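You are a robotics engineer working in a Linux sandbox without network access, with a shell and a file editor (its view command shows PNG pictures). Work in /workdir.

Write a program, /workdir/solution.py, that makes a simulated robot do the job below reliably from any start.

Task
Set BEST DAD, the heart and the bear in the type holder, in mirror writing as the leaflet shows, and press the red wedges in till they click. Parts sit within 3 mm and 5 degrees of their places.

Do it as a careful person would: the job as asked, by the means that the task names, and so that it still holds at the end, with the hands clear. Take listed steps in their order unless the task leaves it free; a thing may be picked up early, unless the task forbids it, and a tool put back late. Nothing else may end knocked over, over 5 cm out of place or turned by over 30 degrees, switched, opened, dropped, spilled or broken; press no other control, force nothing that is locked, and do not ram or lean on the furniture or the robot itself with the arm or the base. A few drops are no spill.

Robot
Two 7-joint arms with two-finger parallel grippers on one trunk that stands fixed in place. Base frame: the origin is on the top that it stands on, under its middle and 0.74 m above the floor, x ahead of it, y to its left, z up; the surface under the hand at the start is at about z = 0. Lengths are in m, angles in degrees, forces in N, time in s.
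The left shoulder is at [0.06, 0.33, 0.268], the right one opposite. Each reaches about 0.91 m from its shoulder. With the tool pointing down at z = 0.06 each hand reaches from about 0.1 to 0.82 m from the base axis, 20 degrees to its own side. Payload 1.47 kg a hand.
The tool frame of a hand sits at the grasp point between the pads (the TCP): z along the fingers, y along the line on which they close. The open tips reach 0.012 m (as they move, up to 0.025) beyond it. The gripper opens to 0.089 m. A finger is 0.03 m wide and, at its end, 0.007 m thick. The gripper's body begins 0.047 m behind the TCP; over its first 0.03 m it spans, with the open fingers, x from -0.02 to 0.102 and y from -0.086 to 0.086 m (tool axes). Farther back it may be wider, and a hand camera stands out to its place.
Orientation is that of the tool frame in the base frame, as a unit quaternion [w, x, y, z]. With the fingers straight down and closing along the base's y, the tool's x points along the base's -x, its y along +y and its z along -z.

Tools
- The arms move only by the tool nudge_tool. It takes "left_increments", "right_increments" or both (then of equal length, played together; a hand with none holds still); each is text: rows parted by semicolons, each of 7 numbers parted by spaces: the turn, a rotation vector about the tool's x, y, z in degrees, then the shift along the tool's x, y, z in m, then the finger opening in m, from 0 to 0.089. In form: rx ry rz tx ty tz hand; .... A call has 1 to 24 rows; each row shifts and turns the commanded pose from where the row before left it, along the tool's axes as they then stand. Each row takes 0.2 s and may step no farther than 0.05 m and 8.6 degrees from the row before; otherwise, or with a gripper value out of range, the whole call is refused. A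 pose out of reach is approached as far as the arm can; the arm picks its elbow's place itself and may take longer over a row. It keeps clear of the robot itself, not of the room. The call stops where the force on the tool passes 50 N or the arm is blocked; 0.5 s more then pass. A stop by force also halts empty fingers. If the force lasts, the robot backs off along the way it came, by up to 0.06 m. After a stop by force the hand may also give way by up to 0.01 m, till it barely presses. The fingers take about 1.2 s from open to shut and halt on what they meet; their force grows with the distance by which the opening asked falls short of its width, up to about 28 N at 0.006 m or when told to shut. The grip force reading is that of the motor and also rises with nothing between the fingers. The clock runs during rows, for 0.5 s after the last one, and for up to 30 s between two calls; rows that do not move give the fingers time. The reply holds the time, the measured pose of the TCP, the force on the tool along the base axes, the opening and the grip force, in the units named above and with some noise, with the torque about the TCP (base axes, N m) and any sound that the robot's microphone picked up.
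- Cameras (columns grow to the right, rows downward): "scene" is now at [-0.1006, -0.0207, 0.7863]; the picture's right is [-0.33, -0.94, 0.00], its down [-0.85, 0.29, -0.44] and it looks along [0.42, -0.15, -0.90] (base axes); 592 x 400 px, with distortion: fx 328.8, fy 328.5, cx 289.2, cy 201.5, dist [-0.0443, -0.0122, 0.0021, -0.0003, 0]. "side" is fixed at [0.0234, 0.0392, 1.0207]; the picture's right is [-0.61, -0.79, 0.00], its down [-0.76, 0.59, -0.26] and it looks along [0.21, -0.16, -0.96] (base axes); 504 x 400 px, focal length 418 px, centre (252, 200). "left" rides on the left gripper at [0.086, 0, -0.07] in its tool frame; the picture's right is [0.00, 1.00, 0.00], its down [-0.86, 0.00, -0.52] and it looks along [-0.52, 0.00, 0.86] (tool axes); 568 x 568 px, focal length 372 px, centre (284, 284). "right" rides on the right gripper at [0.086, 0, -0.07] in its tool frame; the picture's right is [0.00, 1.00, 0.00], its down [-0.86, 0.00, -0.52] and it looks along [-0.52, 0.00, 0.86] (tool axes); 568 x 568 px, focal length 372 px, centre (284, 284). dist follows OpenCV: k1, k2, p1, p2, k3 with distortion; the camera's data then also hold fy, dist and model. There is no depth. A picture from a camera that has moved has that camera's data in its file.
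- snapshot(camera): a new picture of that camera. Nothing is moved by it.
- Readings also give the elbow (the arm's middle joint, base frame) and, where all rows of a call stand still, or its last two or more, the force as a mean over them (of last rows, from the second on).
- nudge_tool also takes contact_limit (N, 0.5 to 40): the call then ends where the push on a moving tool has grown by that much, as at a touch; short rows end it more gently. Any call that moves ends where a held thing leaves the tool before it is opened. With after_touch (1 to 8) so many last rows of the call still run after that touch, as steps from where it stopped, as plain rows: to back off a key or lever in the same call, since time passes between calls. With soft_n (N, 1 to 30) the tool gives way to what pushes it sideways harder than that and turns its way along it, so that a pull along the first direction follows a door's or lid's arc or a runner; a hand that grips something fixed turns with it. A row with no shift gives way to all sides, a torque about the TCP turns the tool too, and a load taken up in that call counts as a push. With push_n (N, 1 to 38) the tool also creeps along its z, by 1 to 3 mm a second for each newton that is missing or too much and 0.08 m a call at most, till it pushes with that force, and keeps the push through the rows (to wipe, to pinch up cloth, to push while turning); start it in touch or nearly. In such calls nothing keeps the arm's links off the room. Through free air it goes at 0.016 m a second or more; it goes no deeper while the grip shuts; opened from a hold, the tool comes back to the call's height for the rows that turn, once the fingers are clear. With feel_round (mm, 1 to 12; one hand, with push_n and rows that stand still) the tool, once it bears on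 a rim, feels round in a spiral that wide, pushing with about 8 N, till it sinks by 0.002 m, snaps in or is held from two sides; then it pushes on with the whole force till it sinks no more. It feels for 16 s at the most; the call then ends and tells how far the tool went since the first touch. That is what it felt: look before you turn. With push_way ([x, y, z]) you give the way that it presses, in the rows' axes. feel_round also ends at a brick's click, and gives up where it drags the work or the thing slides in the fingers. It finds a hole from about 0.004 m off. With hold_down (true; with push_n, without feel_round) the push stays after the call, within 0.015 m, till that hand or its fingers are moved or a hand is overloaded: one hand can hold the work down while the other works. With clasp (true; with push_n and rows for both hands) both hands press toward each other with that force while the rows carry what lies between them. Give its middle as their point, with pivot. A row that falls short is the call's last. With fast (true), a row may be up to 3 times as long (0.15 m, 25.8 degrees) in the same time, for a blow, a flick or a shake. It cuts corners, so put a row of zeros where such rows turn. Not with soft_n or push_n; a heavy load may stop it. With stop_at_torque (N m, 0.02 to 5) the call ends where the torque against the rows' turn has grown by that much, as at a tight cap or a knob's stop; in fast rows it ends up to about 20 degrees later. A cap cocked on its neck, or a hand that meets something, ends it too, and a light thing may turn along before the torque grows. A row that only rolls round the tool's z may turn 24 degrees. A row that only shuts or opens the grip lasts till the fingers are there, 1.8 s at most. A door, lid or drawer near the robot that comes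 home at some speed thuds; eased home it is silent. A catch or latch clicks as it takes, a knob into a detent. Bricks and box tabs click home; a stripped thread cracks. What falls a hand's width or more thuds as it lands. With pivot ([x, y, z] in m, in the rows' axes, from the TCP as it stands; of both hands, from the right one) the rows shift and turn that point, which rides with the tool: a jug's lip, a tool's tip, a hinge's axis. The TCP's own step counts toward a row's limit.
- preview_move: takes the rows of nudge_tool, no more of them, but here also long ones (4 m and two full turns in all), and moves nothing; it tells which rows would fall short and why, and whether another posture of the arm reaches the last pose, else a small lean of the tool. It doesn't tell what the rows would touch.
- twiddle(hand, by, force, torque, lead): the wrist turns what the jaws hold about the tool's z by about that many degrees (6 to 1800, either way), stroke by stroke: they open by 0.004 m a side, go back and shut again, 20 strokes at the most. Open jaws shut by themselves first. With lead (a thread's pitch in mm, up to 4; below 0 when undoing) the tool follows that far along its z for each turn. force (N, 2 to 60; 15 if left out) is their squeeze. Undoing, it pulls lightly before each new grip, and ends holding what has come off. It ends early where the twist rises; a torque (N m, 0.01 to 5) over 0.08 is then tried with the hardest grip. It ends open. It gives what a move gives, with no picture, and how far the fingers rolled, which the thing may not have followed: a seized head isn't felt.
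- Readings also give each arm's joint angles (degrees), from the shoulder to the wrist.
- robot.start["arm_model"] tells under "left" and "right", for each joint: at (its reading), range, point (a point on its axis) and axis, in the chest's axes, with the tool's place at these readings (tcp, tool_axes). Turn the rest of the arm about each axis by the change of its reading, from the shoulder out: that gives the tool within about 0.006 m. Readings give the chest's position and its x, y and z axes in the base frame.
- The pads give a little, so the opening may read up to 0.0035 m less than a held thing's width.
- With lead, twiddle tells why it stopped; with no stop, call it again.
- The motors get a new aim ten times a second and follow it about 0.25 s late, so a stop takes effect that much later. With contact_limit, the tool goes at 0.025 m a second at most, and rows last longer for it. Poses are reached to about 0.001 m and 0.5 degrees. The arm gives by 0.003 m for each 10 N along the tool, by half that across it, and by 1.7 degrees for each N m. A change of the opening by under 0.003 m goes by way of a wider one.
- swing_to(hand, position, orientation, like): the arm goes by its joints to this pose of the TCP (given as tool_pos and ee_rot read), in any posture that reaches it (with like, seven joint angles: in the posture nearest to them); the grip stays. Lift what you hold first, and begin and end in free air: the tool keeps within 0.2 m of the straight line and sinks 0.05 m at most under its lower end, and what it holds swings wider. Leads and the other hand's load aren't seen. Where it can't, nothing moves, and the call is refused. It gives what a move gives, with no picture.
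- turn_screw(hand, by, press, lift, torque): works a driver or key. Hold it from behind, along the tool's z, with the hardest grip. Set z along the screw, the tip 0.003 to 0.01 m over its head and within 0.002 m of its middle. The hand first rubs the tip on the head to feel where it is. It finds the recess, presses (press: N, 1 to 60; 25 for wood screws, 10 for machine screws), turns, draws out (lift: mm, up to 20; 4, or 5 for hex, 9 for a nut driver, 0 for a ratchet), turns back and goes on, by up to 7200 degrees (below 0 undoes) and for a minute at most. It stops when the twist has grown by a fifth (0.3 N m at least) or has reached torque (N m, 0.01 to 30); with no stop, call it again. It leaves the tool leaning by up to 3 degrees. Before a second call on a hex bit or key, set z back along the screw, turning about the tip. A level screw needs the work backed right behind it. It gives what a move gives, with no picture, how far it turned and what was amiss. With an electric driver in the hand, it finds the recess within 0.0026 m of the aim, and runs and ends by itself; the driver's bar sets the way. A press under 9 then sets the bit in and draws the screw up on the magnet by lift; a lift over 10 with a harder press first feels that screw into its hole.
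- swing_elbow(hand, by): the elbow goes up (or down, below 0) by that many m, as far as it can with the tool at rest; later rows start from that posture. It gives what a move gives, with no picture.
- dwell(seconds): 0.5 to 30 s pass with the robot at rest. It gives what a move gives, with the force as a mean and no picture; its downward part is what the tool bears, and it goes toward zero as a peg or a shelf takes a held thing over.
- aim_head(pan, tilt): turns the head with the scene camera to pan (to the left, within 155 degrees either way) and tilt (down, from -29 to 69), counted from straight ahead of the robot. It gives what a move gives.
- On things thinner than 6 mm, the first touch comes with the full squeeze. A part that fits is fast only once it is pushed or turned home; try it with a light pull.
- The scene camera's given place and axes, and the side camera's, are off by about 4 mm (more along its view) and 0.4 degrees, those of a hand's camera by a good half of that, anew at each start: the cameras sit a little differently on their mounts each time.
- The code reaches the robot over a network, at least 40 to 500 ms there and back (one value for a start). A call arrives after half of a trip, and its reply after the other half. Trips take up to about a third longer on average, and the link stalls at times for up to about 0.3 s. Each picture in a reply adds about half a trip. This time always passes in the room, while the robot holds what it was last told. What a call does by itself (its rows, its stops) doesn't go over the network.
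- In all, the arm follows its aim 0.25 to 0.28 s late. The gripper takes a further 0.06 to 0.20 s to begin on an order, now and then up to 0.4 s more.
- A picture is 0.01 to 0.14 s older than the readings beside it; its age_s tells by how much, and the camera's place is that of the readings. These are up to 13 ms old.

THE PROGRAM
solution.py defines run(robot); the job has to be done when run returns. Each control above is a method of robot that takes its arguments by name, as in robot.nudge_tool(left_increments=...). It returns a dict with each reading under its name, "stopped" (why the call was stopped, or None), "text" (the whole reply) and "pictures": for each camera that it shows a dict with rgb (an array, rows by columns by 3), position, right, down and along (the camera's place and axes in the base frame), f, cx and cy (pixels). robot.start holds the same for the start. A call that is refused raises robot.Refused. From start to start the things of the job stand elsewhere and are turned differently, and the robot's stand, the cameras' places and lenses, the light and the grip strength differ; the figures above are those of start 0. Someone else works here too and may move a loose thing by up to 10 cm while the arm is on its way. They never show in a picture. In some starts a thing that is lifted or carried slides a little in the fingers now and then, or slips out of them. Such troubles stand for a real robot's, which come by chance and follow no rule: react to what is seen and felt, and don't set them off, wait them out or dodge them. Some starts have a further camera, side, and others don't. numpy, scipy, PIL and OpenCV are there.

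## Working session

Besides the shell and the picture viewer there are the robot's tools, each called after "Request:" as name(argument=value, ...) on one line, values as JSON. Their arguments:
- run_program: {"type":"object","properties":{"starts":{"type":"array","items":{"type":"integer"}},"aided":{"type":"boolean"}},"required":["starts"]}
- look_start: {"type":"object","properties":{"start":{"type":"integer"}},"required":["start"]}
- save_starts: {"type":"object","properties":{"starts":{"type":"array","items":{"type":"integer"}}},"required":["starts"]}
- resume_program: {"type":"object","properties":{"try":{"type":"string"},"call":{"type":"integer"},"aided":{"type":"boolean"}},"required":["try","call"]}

Start 0 reads:
time: 0.0
left_tool_pos: [0.3877, 0.0554, 0.3369]
left_ee_rot: [0.001, 0.0, 1.0, -0.001]
left_force: [-0.3, 0.8, 0.0]
left_torque: [-0.01, -0.03, -0.02]
left_width: 0.0888
left_grip_force: 0.0
left_joint angles: [35.5, -10.1, 4.0, 110.0, 0.8, 80.0, -140.7]
left_elbow: [0.0594, 0.3291, 0.5666]
right_tool_pos: [0.364, -0.2861, 0.3212]
right_ee_rot: [0.001, 0.0, 1.0, -0.001]
right_force: [0.5, 0.8, -0.5]
right_torque: [0.02, 0.0, 0.0]
right_width: 0.0889
right_grip_force: 0.0
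right_joint angles: [70.2, -50.1, -39.8, 130.0, -29.5, 92.3, -139.2]
right_elbow: [0.0237, -0.5282, 0.4887]
chest position: [0.0001, 0.0, 0.268]
chest axes: [[1.0, 0.0004, 0.0], [-0.0004, 1.0, 0.0], [0.0, 0.0, 1.0]]
head pan, tilt: [-19.2, 63.7]
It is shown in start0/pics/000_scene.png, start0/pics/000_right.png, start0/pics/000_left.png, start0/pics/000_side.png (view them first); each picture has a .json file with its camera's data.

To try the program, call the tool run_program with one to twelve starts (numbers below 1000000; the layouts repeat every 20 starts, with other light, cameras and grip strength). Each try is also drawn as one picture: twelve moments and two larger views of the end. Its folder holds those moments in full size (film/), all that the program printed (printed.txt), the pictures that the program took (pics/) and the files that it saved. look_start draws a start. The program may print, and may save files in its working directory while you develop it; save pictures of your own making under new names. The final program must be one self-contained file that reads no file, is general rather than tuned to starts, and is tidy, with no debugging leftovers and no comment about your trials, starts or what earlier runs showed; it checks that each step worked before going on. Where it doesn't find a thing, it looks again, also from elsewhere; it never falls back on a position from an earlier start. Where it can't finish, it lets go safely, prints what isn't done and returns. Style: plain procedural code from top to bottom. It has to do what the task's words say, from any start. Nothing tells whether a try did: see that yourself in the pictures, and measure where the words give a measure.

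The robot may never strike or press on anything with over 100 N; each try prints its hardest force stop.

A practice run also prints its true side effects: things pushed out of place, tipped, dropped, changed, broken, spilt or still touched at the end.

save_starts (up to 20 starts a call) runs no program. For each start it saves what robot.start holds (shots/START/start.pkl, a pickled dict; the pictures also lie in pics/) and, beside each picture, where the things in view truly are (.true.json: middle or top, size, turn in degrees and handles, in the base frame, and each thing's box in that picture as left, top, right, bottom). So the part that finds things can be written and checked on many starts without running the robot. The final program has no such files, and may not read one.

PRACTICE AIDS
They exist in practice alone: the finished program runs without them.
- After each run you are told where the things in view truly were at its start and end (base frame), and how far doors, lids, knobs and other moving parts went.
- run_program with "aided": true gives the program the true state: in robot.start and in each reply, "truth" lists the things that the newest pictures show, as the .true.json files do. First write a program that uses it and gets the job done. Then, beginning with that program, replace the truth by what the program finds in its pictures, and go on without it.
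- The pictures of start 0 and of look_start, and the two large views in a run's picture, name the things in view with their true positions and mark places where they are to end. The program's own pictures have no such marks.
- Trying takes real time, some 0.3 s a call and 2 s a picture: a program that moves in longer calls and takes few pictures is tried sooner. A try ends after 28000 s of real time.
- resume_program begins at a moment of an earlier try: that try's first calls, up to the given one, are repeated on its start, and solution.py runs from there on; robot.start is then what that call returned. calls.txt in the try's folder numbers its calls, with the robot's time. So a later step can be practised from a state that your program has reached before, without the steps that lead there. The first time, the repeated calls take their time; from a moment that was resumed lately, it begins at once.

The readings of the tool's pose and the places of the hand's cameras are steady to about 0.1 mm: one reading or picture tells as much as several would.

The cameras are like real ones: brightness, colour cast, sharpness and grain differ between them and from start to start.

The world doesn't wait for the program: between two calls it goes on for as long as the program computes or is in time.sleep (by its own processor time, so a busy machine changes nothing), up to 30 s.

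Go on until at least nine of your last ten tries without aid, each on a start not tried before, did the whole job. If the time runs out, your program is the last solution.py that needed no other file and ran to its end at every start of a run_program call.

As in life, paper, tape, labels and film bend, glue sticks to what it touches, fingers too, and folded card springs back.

```bash
cd /workdir; ls -laR . | head -50; cat start0/pics/*.json; nproc; free -g
```

```text
.:
total 16
drwxr-xr-x  4 agent agent 4096 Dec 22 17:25 .
drwxr-xr-x 22 root  root  4096 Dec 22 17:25 ..
drwxr-xr-x  2 agent agent 4096 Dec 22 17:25 pics
drwxr-xr-x  3 agent agent 4096 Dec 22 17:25 start0

./pics:
total 8
drwxr-xr-x 2 agent agent 4096 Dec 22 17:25 .
drwxr-xr-x 4 agent agent 4096 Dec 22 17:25 ..

./start0:
total 12
drwxr-xr-x 3 agent agent 4096 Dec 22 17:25 .
drwxr-xr-x 4 agent agent 4096 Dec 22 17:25 ..
drwxr-xr-x 2 agent agent 4096 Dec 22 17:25 pics

./start0/pics:
total 1396
drwxr-xr-x 2 agent agent   4096 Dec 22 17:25 .
drwxr-xr-x 3 agent agent   4096 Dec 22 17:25 ..
-rw-r--r-- 1 agent agent    195 Jan  1  1970 000_left.json
-rw-r--r-- 1 agent agent 357499 Jan  1  1970 000_left.png
-rw-r--r-- 1 agent agent    194 Jan  1  1970 000_right.json
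-rw-r--r-- 1 agent agent 370366 Jan  1  1970 000_right.png
-rw-r--r-- 1 agent agent    279 Jan  1  1970 000_scene.json
-rw-r--r-- 1 agent agent 338216 Jan  1  1970 000_scene.png
-rw-r--r-- 1 agent agent    199 Jan  1  1970 000_side.json
-rw-r--r-- 1 agent agent 331406 Jan  1  1970 000_side.png
{"position": [0.3015, 0.0557, 0.4068], "right": [-0.0015, 1.0, -0.0025], "down": [0.855, 0.0026, 0.5186], "along": [0.5186, -0.0014, -0.855], "f": 372.4, "cx": 284.0, "cy": 284.0, "age_s": 0.117}{"position": [0.2781, -0.286, 0.3916], "right": [-0.0016, 1.0, -0.001], "down": [0.8548, 0.0019, 0.519], "along": [0.519, -0.0001, -0.8548], "f": 372.4, "cx": 284.0, "cy": 284.0, "age_s": 0.104}{"position": [-0.1006, -0.0207, 0.7863], "right": [-0.329, -0.9443, 0.0], "down": [-0.8463, 0.2948, -0.4438], "along": [0.4191, -0.146, -0.8961], "f": 328.8, "cx": 289.2, "cy": 201.5, "fy": 328.5, "dist": [-0.0443, -0.0122, 0.0021, -0.0003, 0], "model": "radial", "age_s": 0.102}{"position": [0.0234, 0.0392, 1.0207], "right": [-0.6142, -0.7891, 0.0], "down": [-0.7614, 0.5926, -0.2629], "along": [0.2074, -0.1615, -0.9648], "f": 417.7, "cx": 252.0, "cy": 200.0, "age_s": 0.099}2
               total        used        free      shared  buff/cache   available
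Mem:               3           0           3           0           0           3
Swap:              0           0           0
```

View /workdir/start0/pics/000_scene.png

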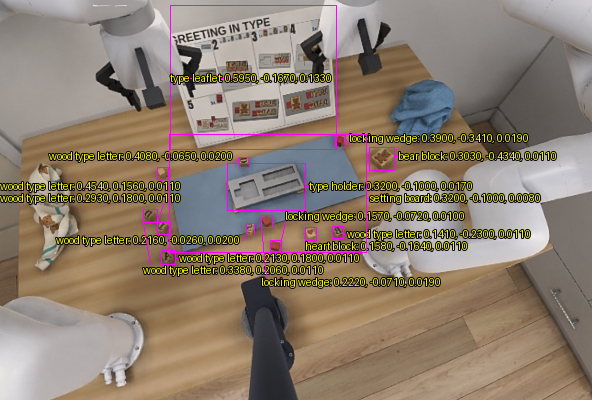

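View /workdir/start0/pics/000_right.png

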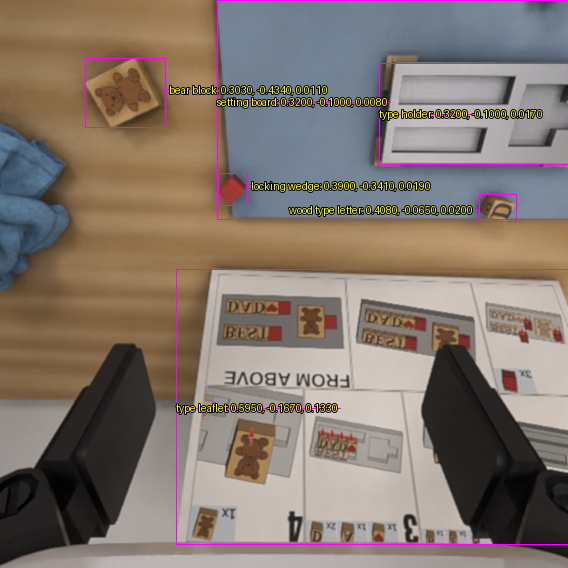

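View /workdir/start0/pics/000_left.png

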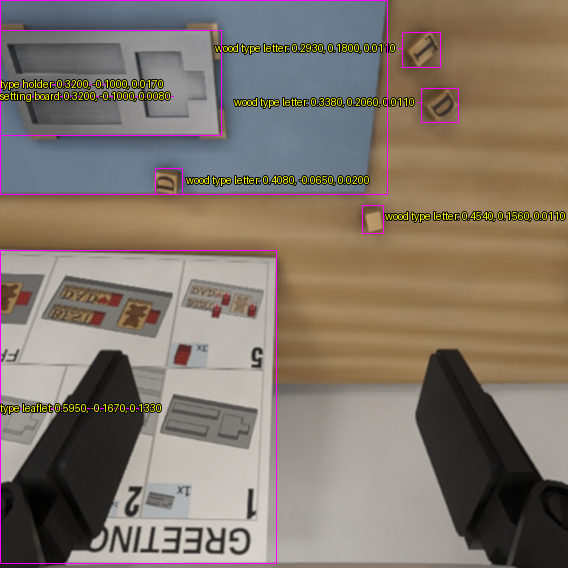

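View /workdir/start0/pics/000_side.png

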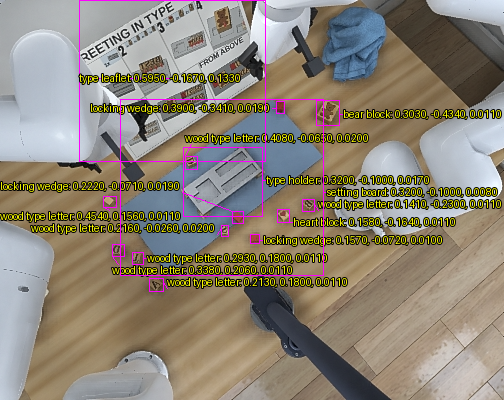

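Request:
save_starts(starts=[0,1,2,3,4,5,6,7,8,9,10,11,12,13,14,15,16,17,18,19])

```text
shots/0: start.pkl, pics/000_scene.true.json, pics/000_right.true.json, pics/000_left.true.json, pics/000_side.true.json
shots/1: start.pkl, pics/000_scene.true.json, pics/000_right.true.json, pics/000_left.true.json, pics/000_side.true.json
shots/2: start.pkl, pics/000_scene.true.json, pics/000_right.true.json, pics/000_left.true.json, pics/000_side.true.json
shots/3: start.pkl, pics/000_scene.true.json, pics/000_right.true.json, pics/000_left.true.json, pics/000_side.true.json
shots/4: start.pkl, pics/000_scene.true.json, pics/000_right.true.json, pics/000_left.true.json, pics/000_side.true.json
shots/5: start.pkl, pics/000_scene.true.json, pics/000_right.true.json, pics/000_left.true.json, pics/000_side.true.json
shots/6: start.pkl, pics/000_scene.true.json, pics/000_right.true.json, pics/000_left.true.json, pics/000_side.true.json
shots/7: start.pkl, pics/000_scene.true.json, pics/000_right.true.json, pics/000_left.true.json, pics/000_side.true.json
shots/8: start.pkl, pics/000_scene.true.json, pics/000_right.true.json, pics/000_left.true.json, pics/000_side.true.json
shots/9: start.pkl, pics/000_scene.true.json, pics/000_right.true.json, pics/000_left.true.json, pics/000_side.true.json
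shots/10: start.pkl, pics/000_scene.true.json, pics/000_right.true.json, pics/000_left.true.json, pics/000_side.true.json
shots/11: start.pkl, pics/000_scene.true.json, pics/000_right.true.json, pics/000_left.true.json, pics/000_side.true.json
shots/12: start.pkl, pics/000_scene.true.json, pics/000_right.true.json, pics/000_left.true.json, pics/000_side.true.json
shots/13: start.pkl, pics/000_scene.true.json, pics/000_right.true.json, pics/000_left.true.json, pics/000_side.true.json
shots/14: start.pkl, pics/000_scene.true.json, pics/000_right.true.json, pics/000_left.true.json, pics/000_side.true.json
shots/15: start.pkl, pics/000_scene.true.json, pics/000_right.true.json, pics/000_left.true.json, pics/000_side.true.json
shots/16: start.pkl, pics/000_scene.true.json, pics/000_right.true.json, pics/000_left.true.json, pics/000_side.true.json
shots/17: start.pkl, pics/000_scene.true.json, pics/000_right.true.json, pics/000_left.true.json, pics/000_side.true.json
shots/18: start.pkl, pics/000_scene.true.json, pics/000_right.true.json, pics/000_left.true.json, pics/000_side.true.json
shots/19: start.pkl, pics/000_scene.true.json, pics/000_right.true.json, pics/000_left.true.json, pics/000_side.true.json
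```

```bash
cd /workdir; ls shots/0 shots/0/pics; cat shots/0/pics/000_scene.true.json; python3 -c "
import pickle
s=pickle.load(open('shots/0/start.pkl','rb'))
for k,v in s.items():
    if k=='pictures':
        for c,p in v.items(): print(c,{a:(b if a!='rgb' else b.shape) for a,b in p.items()})
    else: print(k,repr(v))
"; python3 -V; pip list 2>/dev/null
```

```text
shots/0:
pics
start.pkl

shots/0/pics:
000_left.json
000_left.png
000_left.true.json
000_right.json
000_right.png
000_right.true.json
000_scene.json
000_scene.png
000_scene.true.json
000_side.json
000_side.png
000_side.true.json
{"time_s": 0.0, "things": [{"name": "wood type letter", "centre": [0.141, -0.23, 0.011], "size": [0.018, 0.022, 0.023], "yaw": -78.0, "tilt": 0, "foot_top_z": [0.0, 0.023], "box": [332, 226, 343, 238]}, {"name": "wood type letter", "centre": [0.454, 0.156, 0.011], "size": [0.016, 0.022, 0.023], "yaw": 106.0, "tilt": 90, "foot_top_z": [0.0, 0.022], "box": [157, 167, 168, 179]}, {"name": "wood type letter", "centre": [0.216, -0.026, 0.02], "size": [0.015, 0.022, 0.023], "yaw": -123.0, "tilt": 0, "foot_top_z": [0.009, 0.032], "box": [246, 223, 254, 235]}, {"name": "wood type letter", "centre": [0.293, 0.18, 0.011], "size": [0.017, 0.022, 0.023], "yaw": 40.0, "tilt": 0, "foot_top_z": [0.0, 0.023], "box": [157, 222, 170, 234]}, {"name": "wood type letter", "centre": [0.338, 0.206, 0.011], "size": [0.019, 0.022, 0.023], "yaw": -138.0, "tilt": 0, "foot_top_z": [0.0, 0.023], "box": [143, 209, 157, 222]}, {"name": "wood type letter", "centre": [0.213, 0.18, 0.011], "size": [0.021, 0.022, 0.023], "yaw": -81.0, "tilt": 0, "foot_top_z": [0.0, 0.023], "box": [161, 250, 175, 264]}, {"name": "wood type letter", "centre": [0.408, -0.065, 0.02], "size": [0.019, 0.022, 0.023], "yaw": -11.0, "tilt":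 0, "foot_top_z": [0.009, 0.032], "box": [239, 157, 249, 167]}, {"name": "heart block", "centre": [0.158, -0.164, 0.011], "size": [0.02, 0.022, 0.023], "yaw": -90.0, "tilt": 0, "foot_top_z": [0.0, 0.023], "box": [305, 227, 316, 240]}, {"name": "bear block", "centre": [0.303, -0.434, 0.011], "size": [0.04, 0.052, 0.023], "yaw": -158.0, "tilt": 0, "foot_top_z": [0.0, 0.023], "box": [369, 147, 394, 170]}, {"name": "locking wedge", "centre": [0.157, -0.072, 0.01], "size": [0.018, 0.022, 0.02], "yaw": 144.0, "tilt": 0, "foot_top_z": [0.0, 0.021], "box": [270, 240, 281, 251]}, {"name": "locking wedge", "centre": [0.39, -0.341, 0.019], "size": [0.018, 0.022, 0.02], "yaw": -136.0, "tilt": 0, "foot_top_z": [0.009, 0.03], "box": [335, 135, 345, 147]}, {"name": "locking wedge", "centre": [0.222, -0.071, 0.019], "size": [0.018, 0.022, 0.02], "yaw": 101.0, "tilt": 0, "foot_top_z": [0.009, 0.03], "box": [261, 215, 272, 227]}, {"name": "type leaflet", "centre": [0.595, -0.167, 0.133], "size": [0.42, 0.193, 0.265], "yaw": -92.0, "tilt": 0, "foot_top_z": [0.0, 0.265], "box": [170, 5, 336, 149]}, {"name": "type holder", "centre": [0.32, -0.1, 0.017], "size": [0.186, 0.084, 0.016], "yaw": -90.0, "tilt": 0, "foot_top_z": [0.009, 0.025], "box": [227, 163, 305, 210]}, {"name": "setting board", "centre": [0.32, -0.1, 0.008], "size": [0.49, 0.21, 0.015], "yaw": -90.0, "tilt": 0, "foot_top_z": [0.0, 0.015], "box": [169, 134, 366, 252]}]}stopped None
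text 'time: 0.0\nleft_tool_pos: [0.3877, 0.0554, 0.3369]\nleft_ee_rot: [0.001, 0.0, 1.0, -0.001]\nleft_force: [-0.3, 0.8, 0.0]\nleft_torque: [-0.01, -0.03, -0.02]\nleft_width: 0.0888\nleft_grip_force: 0.0\nleft_joint angles: [35.5, -10.1, 4.0, 110.0, 0.8, 80.0, -140.7]\nleft_elbow: [0.0594, 0.3291, 0.5666]\nright_tool_pos: [0.364, -0.2861, 0.3212]\nright_ee_rot: [0.001, 0.0, 1.0, -0.001]\nright_force: [0.5, 0.8, -0.5]\nright_torque: [0.02, 0.0, 0.0]\nright_width: 0.0889\nright_grip_force: 0.0\nright_joint angles: [70.2, -50.1, -39.8, 130.0, -29.5, 92.3, -139.2]\nright_elbow: [0.0237, -0.5282, 0.4887]\nchest position: [0.0001, 0.0, 0.268]\nchest axes: [[1.0, 0.0004, 0.0], [-0.0004, 1.0, 0.0], [0.0, 0.0, 1.0]]\nhead pan, tilt: [-19.2, 63.7]'
time 0.0
left_tool_pos [0.3877, 0.0554, 0.3369]
left_ee_rot [0.001, 0.0, 1.0, -0.001]
left_force [-0.3, 0.8, 0.0]
left_torque [-0.01, -0.03, -0.02]
left_width 0.0888
left_grip_force 0.0
left_joint angles [35.5, -10.1, 4.0, 110.0, 0.8, 80.0, -140.7]
left_elbow [0.0594, 0.3291, 0.5666]
right_tool_pos [0.364, -0.2861, 0.3212]
right_ee_rot [0.001, 0.0, 1.0, -0.001]
right_force [0.5, 0.8, -0.5]
right_torque [0.02, 0.0, 0.0]
right_width 0.0889
right_grip_force 0.0
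right_joint angles [70.2, -50.1, -39.8, 130.0, -29.5, 92.3, -139.2]
right_elbow [0.0237, -0.5282, 0.4887]
chest position [0.0001, 0.0, 0.268]
chest axes [[1.0, 0.0004, 0.0], [-0.0004, 1.0, 0.0], [0.0, 0.0, 1.0]]
head pan, tilt [-19.2, 63.7]
scene {'position': array([-0.1006, -0.0207,  0.7863]), 'right': array([-0.329 , -0.9443,  0.    ]), 'down': array([-0.8463,  0.2948, -0.4438]), 'along': array([ 0.4191, -0.146 , -0.8961]), 'f': 328.8, 'cx': 289.2, 'cy': 201.5, 'fy': 328.5, 'dist': array([-0.0443, -0.0122,  0.0021, -0.0003,  0.    ]), 'model': 'radial', 'age_s': 0.102, 'rgb': (400, 592, 3)}
right {'position': array([ 0.2781, -0.286 ,  0.3916]), 'right': array([-0.0016,  1.    , -0.001 ]), 'down': array([0.8548, 0.0019, 0.519 ]), 'along': array([ 5.190e-01, -1.000e-04, -8.548e-01]), 'f': 372.4, 'cx': 284.0, 'cy': 284.0, 'age_s': 0.104, 'rgb': (568, 568, 3)}
left {'position': array([0.3015, 0.0557, 0.4068]), 'right': array([-0.0015,  1.    , -0.0025]), 'down': array([0.855 , 0.0026, 0.5186]), 'along': array([ 0.5186, -0.0014, -0.855 ]), 'f': 372.4, 'cx': 284.0, 'cy': 284.0, 'age_s': 0.117, 'rgb': (568, 568, 3)}
side {'position': array([0.0234, 0.0392, 1.0207]), 'right': array([-0.6142, -0.7891,  0.    ]), 'down': array([-0.7614,  0.5926, -0.2629]), 'along': array([ 0.2074, -0.1615, -0.9648]), 'f': 417.7, 'cx': 252.0, 'cy': 200.0, 'age_s': 0.099, 'rgb': (400, 504, 3)}
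arm_model {'left': {'at': [35.51, -10.12, 4.01, 109.96, 0.78, 80.0, -140.68], 'range': [[-175.0, 175.0], [-116.0, 118.0], [-175.0, 175.0], [-3.0, 181.0], [-175.0, 175.0], [-95.0, 178.0], [-175.0, 175.0]], 'point': [[0.06, 0.33, 0.0], [0.06, 0.33, 0.0], [0.0181, 0.3599, 0.2885], [0.0579, 0.327, 0.2977], [0.3286, 0.1039, 0.3154], [0.3286, 0.1039, 0.3154], [0.3875, 0.0555, 0.2185]], 'axis': [[0.0, 0.0, -1.0], [0.5808, 0.8141, 0.0], [0.143, -0.102, -0.9844], [0.6354, 0.7721, 0.0123], [-0.762, 0.6245, 0.1713], [0.6337, 0.7736, -0.0012], [-0.0011, 0.0025, 1.0]], 'slides': [False, False, False, False, False, False, False], 'tcp': [0.3877, 0.0552, 0.0687], 'tool_axes': [[-1.0, 0.0001, -0.0011], [0.0001, 1.0, -0.0025], [0.0011, -0.0025, -1.0]]}, 'right': {'at': [70.19, -50.11, -39.78, 129.99, -29.53, 92.27, -139.2], 'range': [[-175.0, 175.0], [-116.0, 118.0], [-175.0, 175.0], [-3.0, 181.0], [-175.0, 175.0], [-95.0, 178.0], [-175.0, 175.0]], 'point': [[0.06, -0.33, 0.0], [0.06, -0.33, 0.0], [-0.0162, -0.5415, 0.1879], [0.0242, -0.5286, 0.2189], [0.3061, -0.3354, 0.2999], [0.3061, -0.3354, 0.2999], [0.3637, -0.2859, 0.2029]], 'axis': [[0.0, 0.0, 1.0], [-0.9408, 0.3389, 0.0], [-0.26, -0.7219, 0.6413], [-0.5841, 0.6464, 0.4909], [0.7562, 0.6531, 0.0397], [-0.6536, 0.7569, -0.0018], [0.0013, -0.0013, -1.0]], 'slides': [False, False, False, False, False, False, False], 'tcp': [0.3639, -0.2861, 0.0531], 'tool_axes': [[-1.0, -0.0002, -0.0013], [-0.0002, 1.0, -0.0013], [0.0013, -0.0013, -1.0]]}}
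Python 3.13.15
```

```bash
cd /workdir; python3 -c "
import json,glob,pickle
for s in range(20):
    st=pickle.load(open(f'shots/{s}/start.pkl','rb'))
    print('==',s,list(st['pictures']),st['left_tool_pos'],st['right_tool_pos'],st['chest position'],st['chest axes'][0],st['head pan, tilt'], st['pictures']['left']['f'], st['pictures']['right']['f'],st['pictures']['scene']['f'])
    seen={}
    for f in glob.glob(f'shots/{s}/pics/*.true.json'):
        for t in json.load(open(f))['things']:
            seen[(t['name'],tuple(t['centre']))]=t
    for k in sorted(seen):
        t=seen[k]; print('  ',t['name'][:12].ljust(12),t['centre'],t['size'],t['yaw'],t['tilt'],t['foot_top_z'])
"; python3 -c "
import cv2,numpy,scipy,PIL; print(cv2.__version__,numpy.__version__,scipy.__version__,PIL.__version__)"; python3 -c "import torch"; python3 -c "import sklearn"; python3 -c "import matplotlib"; which gcc g++ cc
```

```text
== 0 ['scene', 'right', 'left', 'side'] [0.3877, 0.0554, 0.3369] [0.364, -0.2861, 0.3212] [0.0001, 0.0, 0.268] [1.0, 0.0004, 0.0] [-19.2, 63.7] 372.4 372.4 328.8
   bear block   [0.303, -0.434, 0.011] [0.04, 0.052, 0.023] -158.0 0 [0.0, 0.023]
   heart block  [0.158, -0.164, 0.011] [0.02, 0.022, 0.023] -90.0 0 [0.0, 0.023]
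   locking wedg [0.157, -0.072, 0.01] [0.018, 0.022, 0.02] 144.0 0 [0.0, 0.021]
   locking wedg [0.222, -0.071, 0.019] [0.018, 0.022, 0.02] 101.0 0 [0.009, 0.03]
   locking wedg [0.39, -0.341, 0.019] [0.018, 0.022, 0.02] -136.0 0 [0.009, 0.03]
   setting boar [0.32, -0.1, 0.008] [0.49, 0.21, 0.015] -90.0 0 [0.0, 0.015]
   type holder  [0.32, -0.1, 0.017] [0.186, 0.084, 0.016] -90.0 0 [0.009, 0.025]
   type leaflet [0.595, -0.167, 0.133] [0.42, 0.193, 0.265] -92.0 0 [0.0, 0.265]
   wood type le [0.141, -0.23, 0.011] [0.018, 0.022, 0.023] -78.0 0 [0.0, 0.023]
   wood type le [0.213, 0.18, 0.011] [0.021, 0.022, 0.023] -81.0 0 [0.0, 0.023]
   wood type le [0.216, -0.026, 0.02] [0.015, 0.022, 0.023] -123.0 0 [0.009, 0.032]
   wood type le [0.293, 0.18, 0.011] [0.017, 0.022, 0.023] 40.0 0 [0.0, 0.023]
   wood type le [0.338, 0.206, 0.011] [0.019, 0.022, 0.023] -138.0 0 [0.0, 0.023]
   wood type le [0.408, -0.065, 0.02] [0.019, 0.022, 0.023] -11.0 0 [0.009, 0.032]
   wood type le [0.454, 0.156, 0.011] [0.016, 0.022, 0.023] 106.0 90 [0.0, 0.022]
== 1 ['scene', 'right', 'left', 'side'] [0.4399, 0.1436, 0.2473] [0.4101, -0.2143, 0.2746] [-0.0, -0.0001, 0.268] [1.0, 0.0004, 0.0] [-1.7, 65.6] 372.4 372.4 345.6
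   bear block   [0.393, -0.286, 0.011] [0.04, 0.052, 0.023] 4.0 0 [0.0, 0.023]
4.12.0 2.3.5 1.16.1 12.3.0Traceback (most recent call last):
  File "<string>", line 11, in <module>
    t=seen[k]; print('  ',t['name'][:12].ljust(12),t['centre'],t['size'],t['yaw'],t['tilt'],t['foot_top_z'])
                                                               ~^^^^^^^^
KeyError: 'size'
Traceback (most recent call last):
  File "<string>", line 1, in <module>
    import torch
ModuleNotFoundError: No module named 'torch'
Traceback (most recent call last):
  File "<string>", line 1, in <module>
    import sklearn
ModuleNotFoundError: No module named 'sklearn'
Traceback (most recent call last):
  File "<string>", line 1, in <module>
    import matplotlib
ModuleNotFoundError: No module named 'matplotlib'
which: no gcc in (/usr/local/sbin:/usr/local/bin:/usr/sbin:/usr/bin:/sbin:/bin)
which: no g++ in (/usr/local/sbin:/usr/local/bin:/usr/sbin:/usr/bin:/sbin:/bin)
which: no cc in (/usr/local/sbin:/usr/local/bin:/usr/sbin:/usr/bin:/sbin:/bin)
```

```bash
cd /workdir; python3 -c "
import json,glob,pickle
for s in range(20):
    st=pickle.load(open(f'shots/{s}/start.pkl','rb'))
    print('==',s,len(st['pictures']),st['left_tool_pos'],st['right_tool_pos'],st['chest axes'][0],st['head pan, tilt'], st['pictures']['left']['f'], st['pictures']['right']['f'],st['pictures']['scene']['f'])
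    seen={}
    for f in glob.glob(f'shots/{s}/pics/*.true.json'):
        for t in json.load(open(f))['things']:
            if 'size' not in t: 
                if s<3: print(t)
                continue
            seen[(t['name'],tuple(t['centre']))]=t
    for k in sorted(seen):
        t=seen[k]
        if t['name'][:4] in('type','sett') or t['tilt']!=0: print('  ',t['name'][:8].ljust(8),t['centre'],t['size'],t['yaw'],t['tilt'])
    print('   n',len(seen))
"
```

```text
== 0 4 [0.3877, 0.0554, 0.3369] [0.364, -0.2861, 0.3212] [1.0, 0.0004, 0.0] [-19.2, 63.7] 372.4 372.4 328.8
   setting  [0.32, -0.1, 0.008] [0.49, 0.21, 0.015] -90.0 0
   type hol [0.32, -0.1, 0.017] [0.186, 0.084, 0.016] -90.0 0
   type lea [0.595, -0.167, 0.133] [0.42, 0.193, 0.265] -92.0 0
   wood typ [0.454, 0.156, 0.011] [0.016, 0.022, 0.023] 106.0 90
   n 15
== 1 4 [0.4399, 0.1436, 0.2473] [0.4101, -0.2143, 0.2746] [1.0, 0.0004, 0.0] [-1.7, 65.6] 372.4 372.4 345.6
{'name': 'blue t-shirt', 'centre': [0.417, -0.529, 0.032], 'corners': [[0.318, -0.485, 0.002], [0.488, -0.628, 0.004], [0.518, -0.58, 0.004], [0.37, -0.411, 0.008]], 'top_z': 0.111, 'own_corners': [[0.496, -0.524, 0.001], [0.424, -0.533, 0.001], [0.368, -0.431, 0.001], [0.472, -0.606, 0.001]], 'lies_open': 0.21, 'neck': [0.333, -0.507, 0.005], 'box': [451, 247, 504, 311]}
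{'name': 'blue t-shirt', 'centre': [0.417, -0.529, 0.032], 'corners': [[0.318, -0.485, 0.002], [0.488, -0.628, 0.004], [0.518, -0.58, 0.004], [0.37, -0.411, 0.008]], 'top_z': 0.111, 'own_corners': [[0.496, -0.524, 0.001], [0.424, -0.533, 0.001], [0.368, -0.431, 0.001], [0.472, -0.606, 0.001]], 'lies_open': 0.21, 'neck': [0.333, -0.507, 0.005], 'box': [435, 105, 514, 174]}
{'name': 'blue t-shirt', 'centre': [0.417, -0.529, 0.032], 'corners': [[0.318, -0.485, 0.002], [0.488, -0.628, 0.004], [0.518, -0.58, 0.004], [0.37, -0.411, 0.008]], 'top_z': 0.111, 'own_corners': [[0.496, -0.524, 0.001], [0.424, -0.533, 0.001], [0.368, -0.431, 0.001], [0.472, -0.606, 0.001]], 'lies_open': 0.21, 'neck': [0.333, -0.507, 0.005], 'box': [0, 86, 54, 254]}
{'name': 'blue t-shirt', 'centre': [0.417, -0.529, 0.032], 'corners': [[0.318, -0.485, 0.002], [0.488, -0.628, 0.004], [0.518, -0.58, 0.004], [0.37, -0.411, 0.008]], 'top_z': 0.111, 'own_corners': [[0.496, -0.524, 0.001], [0.424, -0.533, 0.001], [0.368, -0.431, 0.001], [0.472, -0.606, 0.001]], 'lies_open': 0.21, 'neck': [0.333, -0.507, 0.005]}
   setting  [0.32, 0.0, 0.008] [0.49, 0.21, 0.015] -90.0 0
   type hol [0.32, 0.0, 0.017] [0.186, 0.084, 0.016] -90.0 0
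   type lea [0.556, 0.069, 0.133] [0.42, 0.193, 0.265] -86.0 0
   n 15
== 2 4 [0.3736, 0.1177, 0.332] [0.4388, -0.1473, 0.2862] [1.0, 0.0004, 0.0] [-20.4, 57.2] 372.4 372.4 289.1
{'name': 'light switch rocker', 'centre': [0.733, 0.35, 0.453], 'handles': [[0.734, 0.35, 0.433]], 'moves': 'turns', 'axis': [0.0, -1.0, 0.0], 'pivot': [0.735, 0.35, 0.453], 'now': 7.0, 'shut_open': [-7.0, 7.0]}
{'name': 'light switch rocker', 'centre': [0.733, 0.35, 0.453], 'handles': [[0.734, 0.35, 0.433]], 'moves': 'turns', 'axis': [0.0, -1.0, 0.0], 'pivot': [0.735, 0.35, 0.453], 'now': 7.0, 'shut_open': [-7.0, 7.0], 'box': [4, 37, 32, 55]}
{'name': 'light switch rocker', 'centre': [0.733, 0.35, 0.453], 'handles': [[0.734, 0.35, 0.433]], 'moves': 'turns', 'axis': [0.0, -1.0, 0.0], 'pivot': [0.735, 0.35, 0.453], 'now': 7.0, 'shut_open': [-7.0, 7.0]}
{'name': 'light switch rocker', 'centre': [0.733, 0.35, 0.453], 'handles': [[0.734, 0.35, 0.433]], 'moves': 'turns', 'axis': [0.0, -1.0, 0.0], 'pivot': [0.735, 0.35, 0.453], 'now': 7.0, 'shut_open': [-7.0, 7.0]}
   heart bl [0.246, -0.374, 0.011] [0.02, 0.022, 0.023] 141.0 90
   setting  [0.32, -0.1, 0.008] [0.49, 0.21, 0.015] -90.0 0
   type hol [0.32, -0.1, 0.017] [0.186, 0.084, 0.016] -90.0 0
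   type lea [0.584, -0.048, 0.133] [0.42, 0.193, 0.265] -85.0 0
   wood typ [0.223, 0.164, 0.009] [0.017, 0.022, 0.023] -46.0 90
   n 15
== 3 4 [0.3615, 0.151, 0.3301] [0.4328, -0.1645, 0.2913] [1.0, 0.0004, 0.0] [8.9, 65.1] 372.4 372.4 320.7
   setting  [0.32, 0.1, 0.008] [0.49, 0.21, 0.015] -90.0 0
   type hol [0.32, 0.1, 0.017] [0.186, 0.084, 0.016] -90.0 0
   type lea [0.581, 0.155, 0.133] [0.42, 0.193, 0.265] -90.0 0
   wood typ [0.186, 0.137, 0.011] [0.017, 0.022, 0.023] 89.0 90
   wood typ [0.447, 0.168, 0.008] [0.016, 0.022, 0.023] 166.0 90
   n 15
== 4 4 [0.4898, 0.0185, 0.3129] [0.4659, -0.3745, 0.2495] [1.0, 0.0004, 0.0] [-12.8, 61.4] 372.4 372.4 298.6
   setting  [0.32, 0.0, 0.008] [0.49, 0.21, 0.015] -90.0 0
   type hol [0.32, 0.0, 0.017] [0.186, 0.084, 0.016] -90.0 0
   type lea [0.558, 0.02, 0.133] [0.42, 0.193, 0.265] -94.0 0
   n 15
== 5 4 [0.4234, 0.1872, 0.275] [0.4422, -0.1365, 0.2472] [1.0, 0.0, 0.0] [-6.4, 65.4] 372.4 372.4 289.8
   locking  [0.445, -0.13, 0.009] [0.018, 0.022, 0.02] -42.0 90
   setting  [0.32, 0.0, 0.008] [0.49, 0.21, 0.015] -90.0 0
   type hol [0.32, 0.0, 0.017] [0.186, 0.084, 0.016] -90.0 0
   type lea [0.583, -0.044, 0.133] [0.42, 0.193, 0.265] -87.0 0
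   wood typ [0.458, -0.007, 0.011] [0.018, 0.022, 0.023] 81.0 90
   n 15
== 6 4 [0.4011, 0.2308, 0.3028] [0.4499, -0.1097, 0.2725] [1.0, 0.0, 0.0] [2.0, 65.4] 372.4 372.4 295.7
   locking  [0.41, 0.273, 0.009] [0.018, 0.022, 0.02] 15.0 90
   setting  [0.32, 0.0, 0.008] [0.49, 0.21, 0.015] -90.0 0
   type hol [0.32, 0.0, 0.017] [0.186, 0.084, 0.016] -90.0 0
   type lea [0.559, -0.012, 0.133] [0.42, 0.193, 0.265] -93.0 0
   wood typ [0.196, -0.136, 0.009] [0.017, 0.022, 0.023] -129.0 90
   n 15
== 7 4 [0.3505, 0.1748, 0.3445] [0.3699, -0.1291, 0.319] [1.0, 0.0004, 0.0] [14.2, 65.0] 372.4 372.4 332.0
   setting  [0.27, 0.05, 0.008] [0.49, 0.21, 0.015] -90.0 0
   type hol [0.27, 0.05, 0.017] [0.186, 0.084, 0.016] -90.0 0
   type lea [0.532, 0.114, 0.133] [0.42, 0.193, 0.265] -83.0 0
   n 15
== 8 4 [0.329, 0.3256, 0.3571] [0.5199, -0.0223, 0.3038] [1.0, 0.0, 0.0] [12.1, 65.2] 372.4 372.4 321.0
   setting  [0.27, 0.1, 0.008] [0.49, 0.21, 0.015] -90.0 0
   type hol [0.27, 0.1, 0.017] [0.186, 0.084, 0.016] -90.0 0
   type lea [0.525, 0.027, 0.133] [0.42, 0.193, 0.265] -89.0 0
   wood typ [0.399, 0.163, 0.008] [0.015, 0.022, 0.023] -174.0 90
   wood typ [0.4, 0.244, 0.011] [0.018, 0.022, 0.023] 96.0 90
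   n 15
== 9 4 [0.4061, 0.4332, 0.3565] [0.3892, -0.0432, 0.2923] [1.0, 0.0004, 0.0] [16.4, 66.0] 372.4 372.4 330.8
   setting  [0.27, 0.1, 0.008] [0.49, 0.21, 0.015] -90.0 0
   type hol [0.27, 0.1, 0.017] [0.186, 0.084, 0.016] -90.0 0
   type lea [0.548, 0.145, 0.133] [0.42, 0.193, 0.265] -87.0 0
   n 15
== 10 4 [0.4739, 0.3978, 0.2826] [0.3805, -0.0923, 0.3432] [1.0, 0.0, 0.0] [17.9, 66.3] 372.4 372.4 301.5
   locking  [0.218, 0.363, 0.009] [0.018, 0.022, 0.02] 103.0 90
   setting  [0.27, 0.1, 0.008] [0.49, 0.21, 0.015] -90.0 0
   type hol [0.27, 0.1, 0.017] [0.186, 0.084, 0.016] -90.0 0
   type lea [0.536, 0.04, 0.133] [0.42, 0.193, 0.265] -88.0 0
   n 15
== 11 4 [0.4587, 0.2996, 0.2764] [0.4858, -0.1173, 0.2548] [1.0, 0.0004, 0.0] [-5.7, 64.6] 372.4 372.4 321.9
   setting  [0.32, 0.0, 0.008] [0.49, 0.21, 0.015] -90.0 0
   type hol [0.32, 0.0, 0.017] [0.186, 0.084, 0.016] -90.0 0
   type lea [0.586, 0.01, 0.133] [0.42, 0.193, 0.265] -91.0 0
   wood typ [0.45, 0.026, 0.009] [0.017, 0.022, 0.023] -167.0 90
   n 15
== 12 4 [0.4628, -0.0024, 0.3174] [0.471, -0.4343, 0.2529] [1.0, 0.0004, 0.0] [-8.8, 66.2] 372.4 372.4 299.1
   setting  [0.22, -0.05, 0.008] [0.49, 0.21, 0.015] -90.0 0
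   type hol [0.22, -0.05, 0.017] [0.186, 0.084, 0.016] -90.0 0
   type lea [0.472, -0.049, 0.133] [0.42, 0.193, 0.265] -91.0 0
   n 15
== 13 4 [0.4593, 0.0556, 0.2634] [0.3415, -0.1919, 0.355] [1.0, 0.0004, 0.0] [-6.5, 63.7] 372.4 372.4 311.1
   setting  [0.32, 0.0, 0.008] [0.49, 0.21, 0.015] -90.0 0
   type hol [0.32, 0.0, 0.017] [0.186, 0.084, 0.016] -90.0 0
   type lea [0.601, 0.008, 0.133] [0.42, 0.193, 0.265] -88.0 0
   wood typ [0.193, 0.008, 0.009] [0.017, 0.022, 0.023] 45.0 90
   n 15
== 14 4 [0.348, 0.1798, 0.3358] [0.4293, -0.1724, 0.2845] [1.0, 0.0004, 0.0] [4.6, 63.1] 372.4 372.4 297.5
   setting  [0.32, 0.0, 0.008] [0.49, 0.21, 0.015] -90.0 0
   type hol [0.32, 0.0, 0.017] [0.186, 0.084, 0.016] -90.0 0
   type lea [0.596, -0.017, 0.133] [0.42, 0.193, 0.265] -93.0 0
   n 15
== 15 4 [0.4088, 0.2167, 0.294] [0.3758, -0.1105, 0.3079] [1.0, 0.0, 0.0] [5.2, 64.4] 372.4 372.4 314.3
   locking  [0.198, 0.318, 0.009] [0.018, 0.022, 0.02] -41.0 90
   setting  [0.32, 0.1, 0.008] [0.49, 0.21, 0.015] -90.0 0
   type hol [0.32, 0.1, 0.017] [0.186, 0.084, 0.016] -90.0 0
   type lea [0.573, 0.019, 0.133] [0.42, 0.193, 0.265] -93.0 0
   wood typ [0.184, 0.177, 0.009] [0.017, 0.022, 0.023] -101.0 90
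   n 15
== 16 4 [0.3652, 0.1416, 0.3071] [0.4014, -0.2302, 0.2924] [1.0, 0.0004, 0.0] [0.5, 65.8] 372.4 372.4 312.9
   bear blo [0.237, -0.259, 0.017] [0.04, 0.052, 0.023] -93.0 17
   setting  [0.27, 0.0, 0.008] [0.49, 0.21, 0.015] -90.0 0
   type hol [0.27, 0.0, 0.017] [0.186, 0.084, 0.016] -90.0 0
   type lea [0.521, -0.033, 0.133] [0.42, 0.193, 0.265] -93.0 0
   wood typ [0.135, 0.162, 0.011] [0.017, 0.022, 0.023] 79.0 90
   wood typ [0.192, 0.273, 0.011] [0.021, 0.022, 0.023] -99.0 90
   wood typ [0.398, 0.138, 0.008] [0.015, 0.022, 0.023] -101.0 90
   n 15
== 17 4 [0.4929, 0.4128, 0.2954] [0.4621, -0.0274, 0.2622] [1.0, 0.0004, 0.0] [35.4, 68.8] 372.4 372.4 296.3
   bear blo [0.158, 0.044, 0.019] [0.04, 0.052, 0.023] 99.0 17
   locking  [0.406, 0.079, 0.011] [0.018, 0.022, 0.02] 79.0 90
   setting  [0.27, 0.05, 0.008] [0.49, 0.21, 0.015] -90.0 0
   type hol [0.27, 0.05, 0.017] [0.186, 0.084, 0.016] -90.0 0
   type lea [0.538, 0.106, 0.133] [0.42, 0.193, 0.265] -91.0 0
   n 15
== 18 4 [0.3779, 0.103, 0.341] [0.4708, -0.3021, 0.2496] [1.0, 0.0004, 0.0] [-6.2, 64.0] 372.4 372.4 339.0
   setting  [0.32, -0.1, 0.008] [0.49, 0.21, 0.015] -90.0 0
   type hol [0.32, -0.1, 0.017] [0.186, 0.084, 0.016] -90.0 0
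   type lea [0.577, -0.036, 0.133] [0.42, 0.193, 0.265] -92.0 0
   wood typ [0.199, -0.032, 0.009] [0.018, 0.022, 0.023] -81.0 90
   n 15
== 19 4 [0.3953, 0.5043, 0.2729] [0.3872, 0.0583, 0.2937] [1.0, 0.0004, 0.0] [16.5, 62.5] 372.4 372.4 321.3
   setting  [0.32, 0.1, 0.008] [0.49, 0.21, 0.015] -90.0 0
   type hol [0.32, 0.1, 0.017] [0.186, 0.084, 0.016] -90.0 0
   type lea [0.577, 0.021, 0.133] [0.42, 0.193, 0.265] -85.0 0
   wood typ [0.456, 0.058, 0.011] [0.019, 0.022, 0.023] -61.0 90
   n 15
```

```bash
cd /workdir; mkdir -p v; cat > /tmp/m.py <<'E'
import pickle,cv2,numpy as np,sys
for a in range(0,20,4):
    rows=[]
    for s in range(a,a+4):
        st=pickle.load(open(f'shots/{s}/start.pkl','rb'))
        P=st['pictures']
        im=[cv2.resize(P[c]['rgb'],None,fx=400/P[c]['rgb'].shape[0],fy=400/P[c]['rgb'].shape[0],interpolation=cv2.INTER_AREA) for c in('scene','right','left')]
        rows.append(np.hstack(im))
    w=max(r.shape[1] for r in rows)
    rows=[np.pad(r,((0,0),(0,w-r.shape[1]),(0,0))) for r in rows]
    cv2.imwrite(f'v/m{a}.png',np.vstack(rows)[...,::-1])
E
python3 /tmp/m.py
```

```text
(no output)
```

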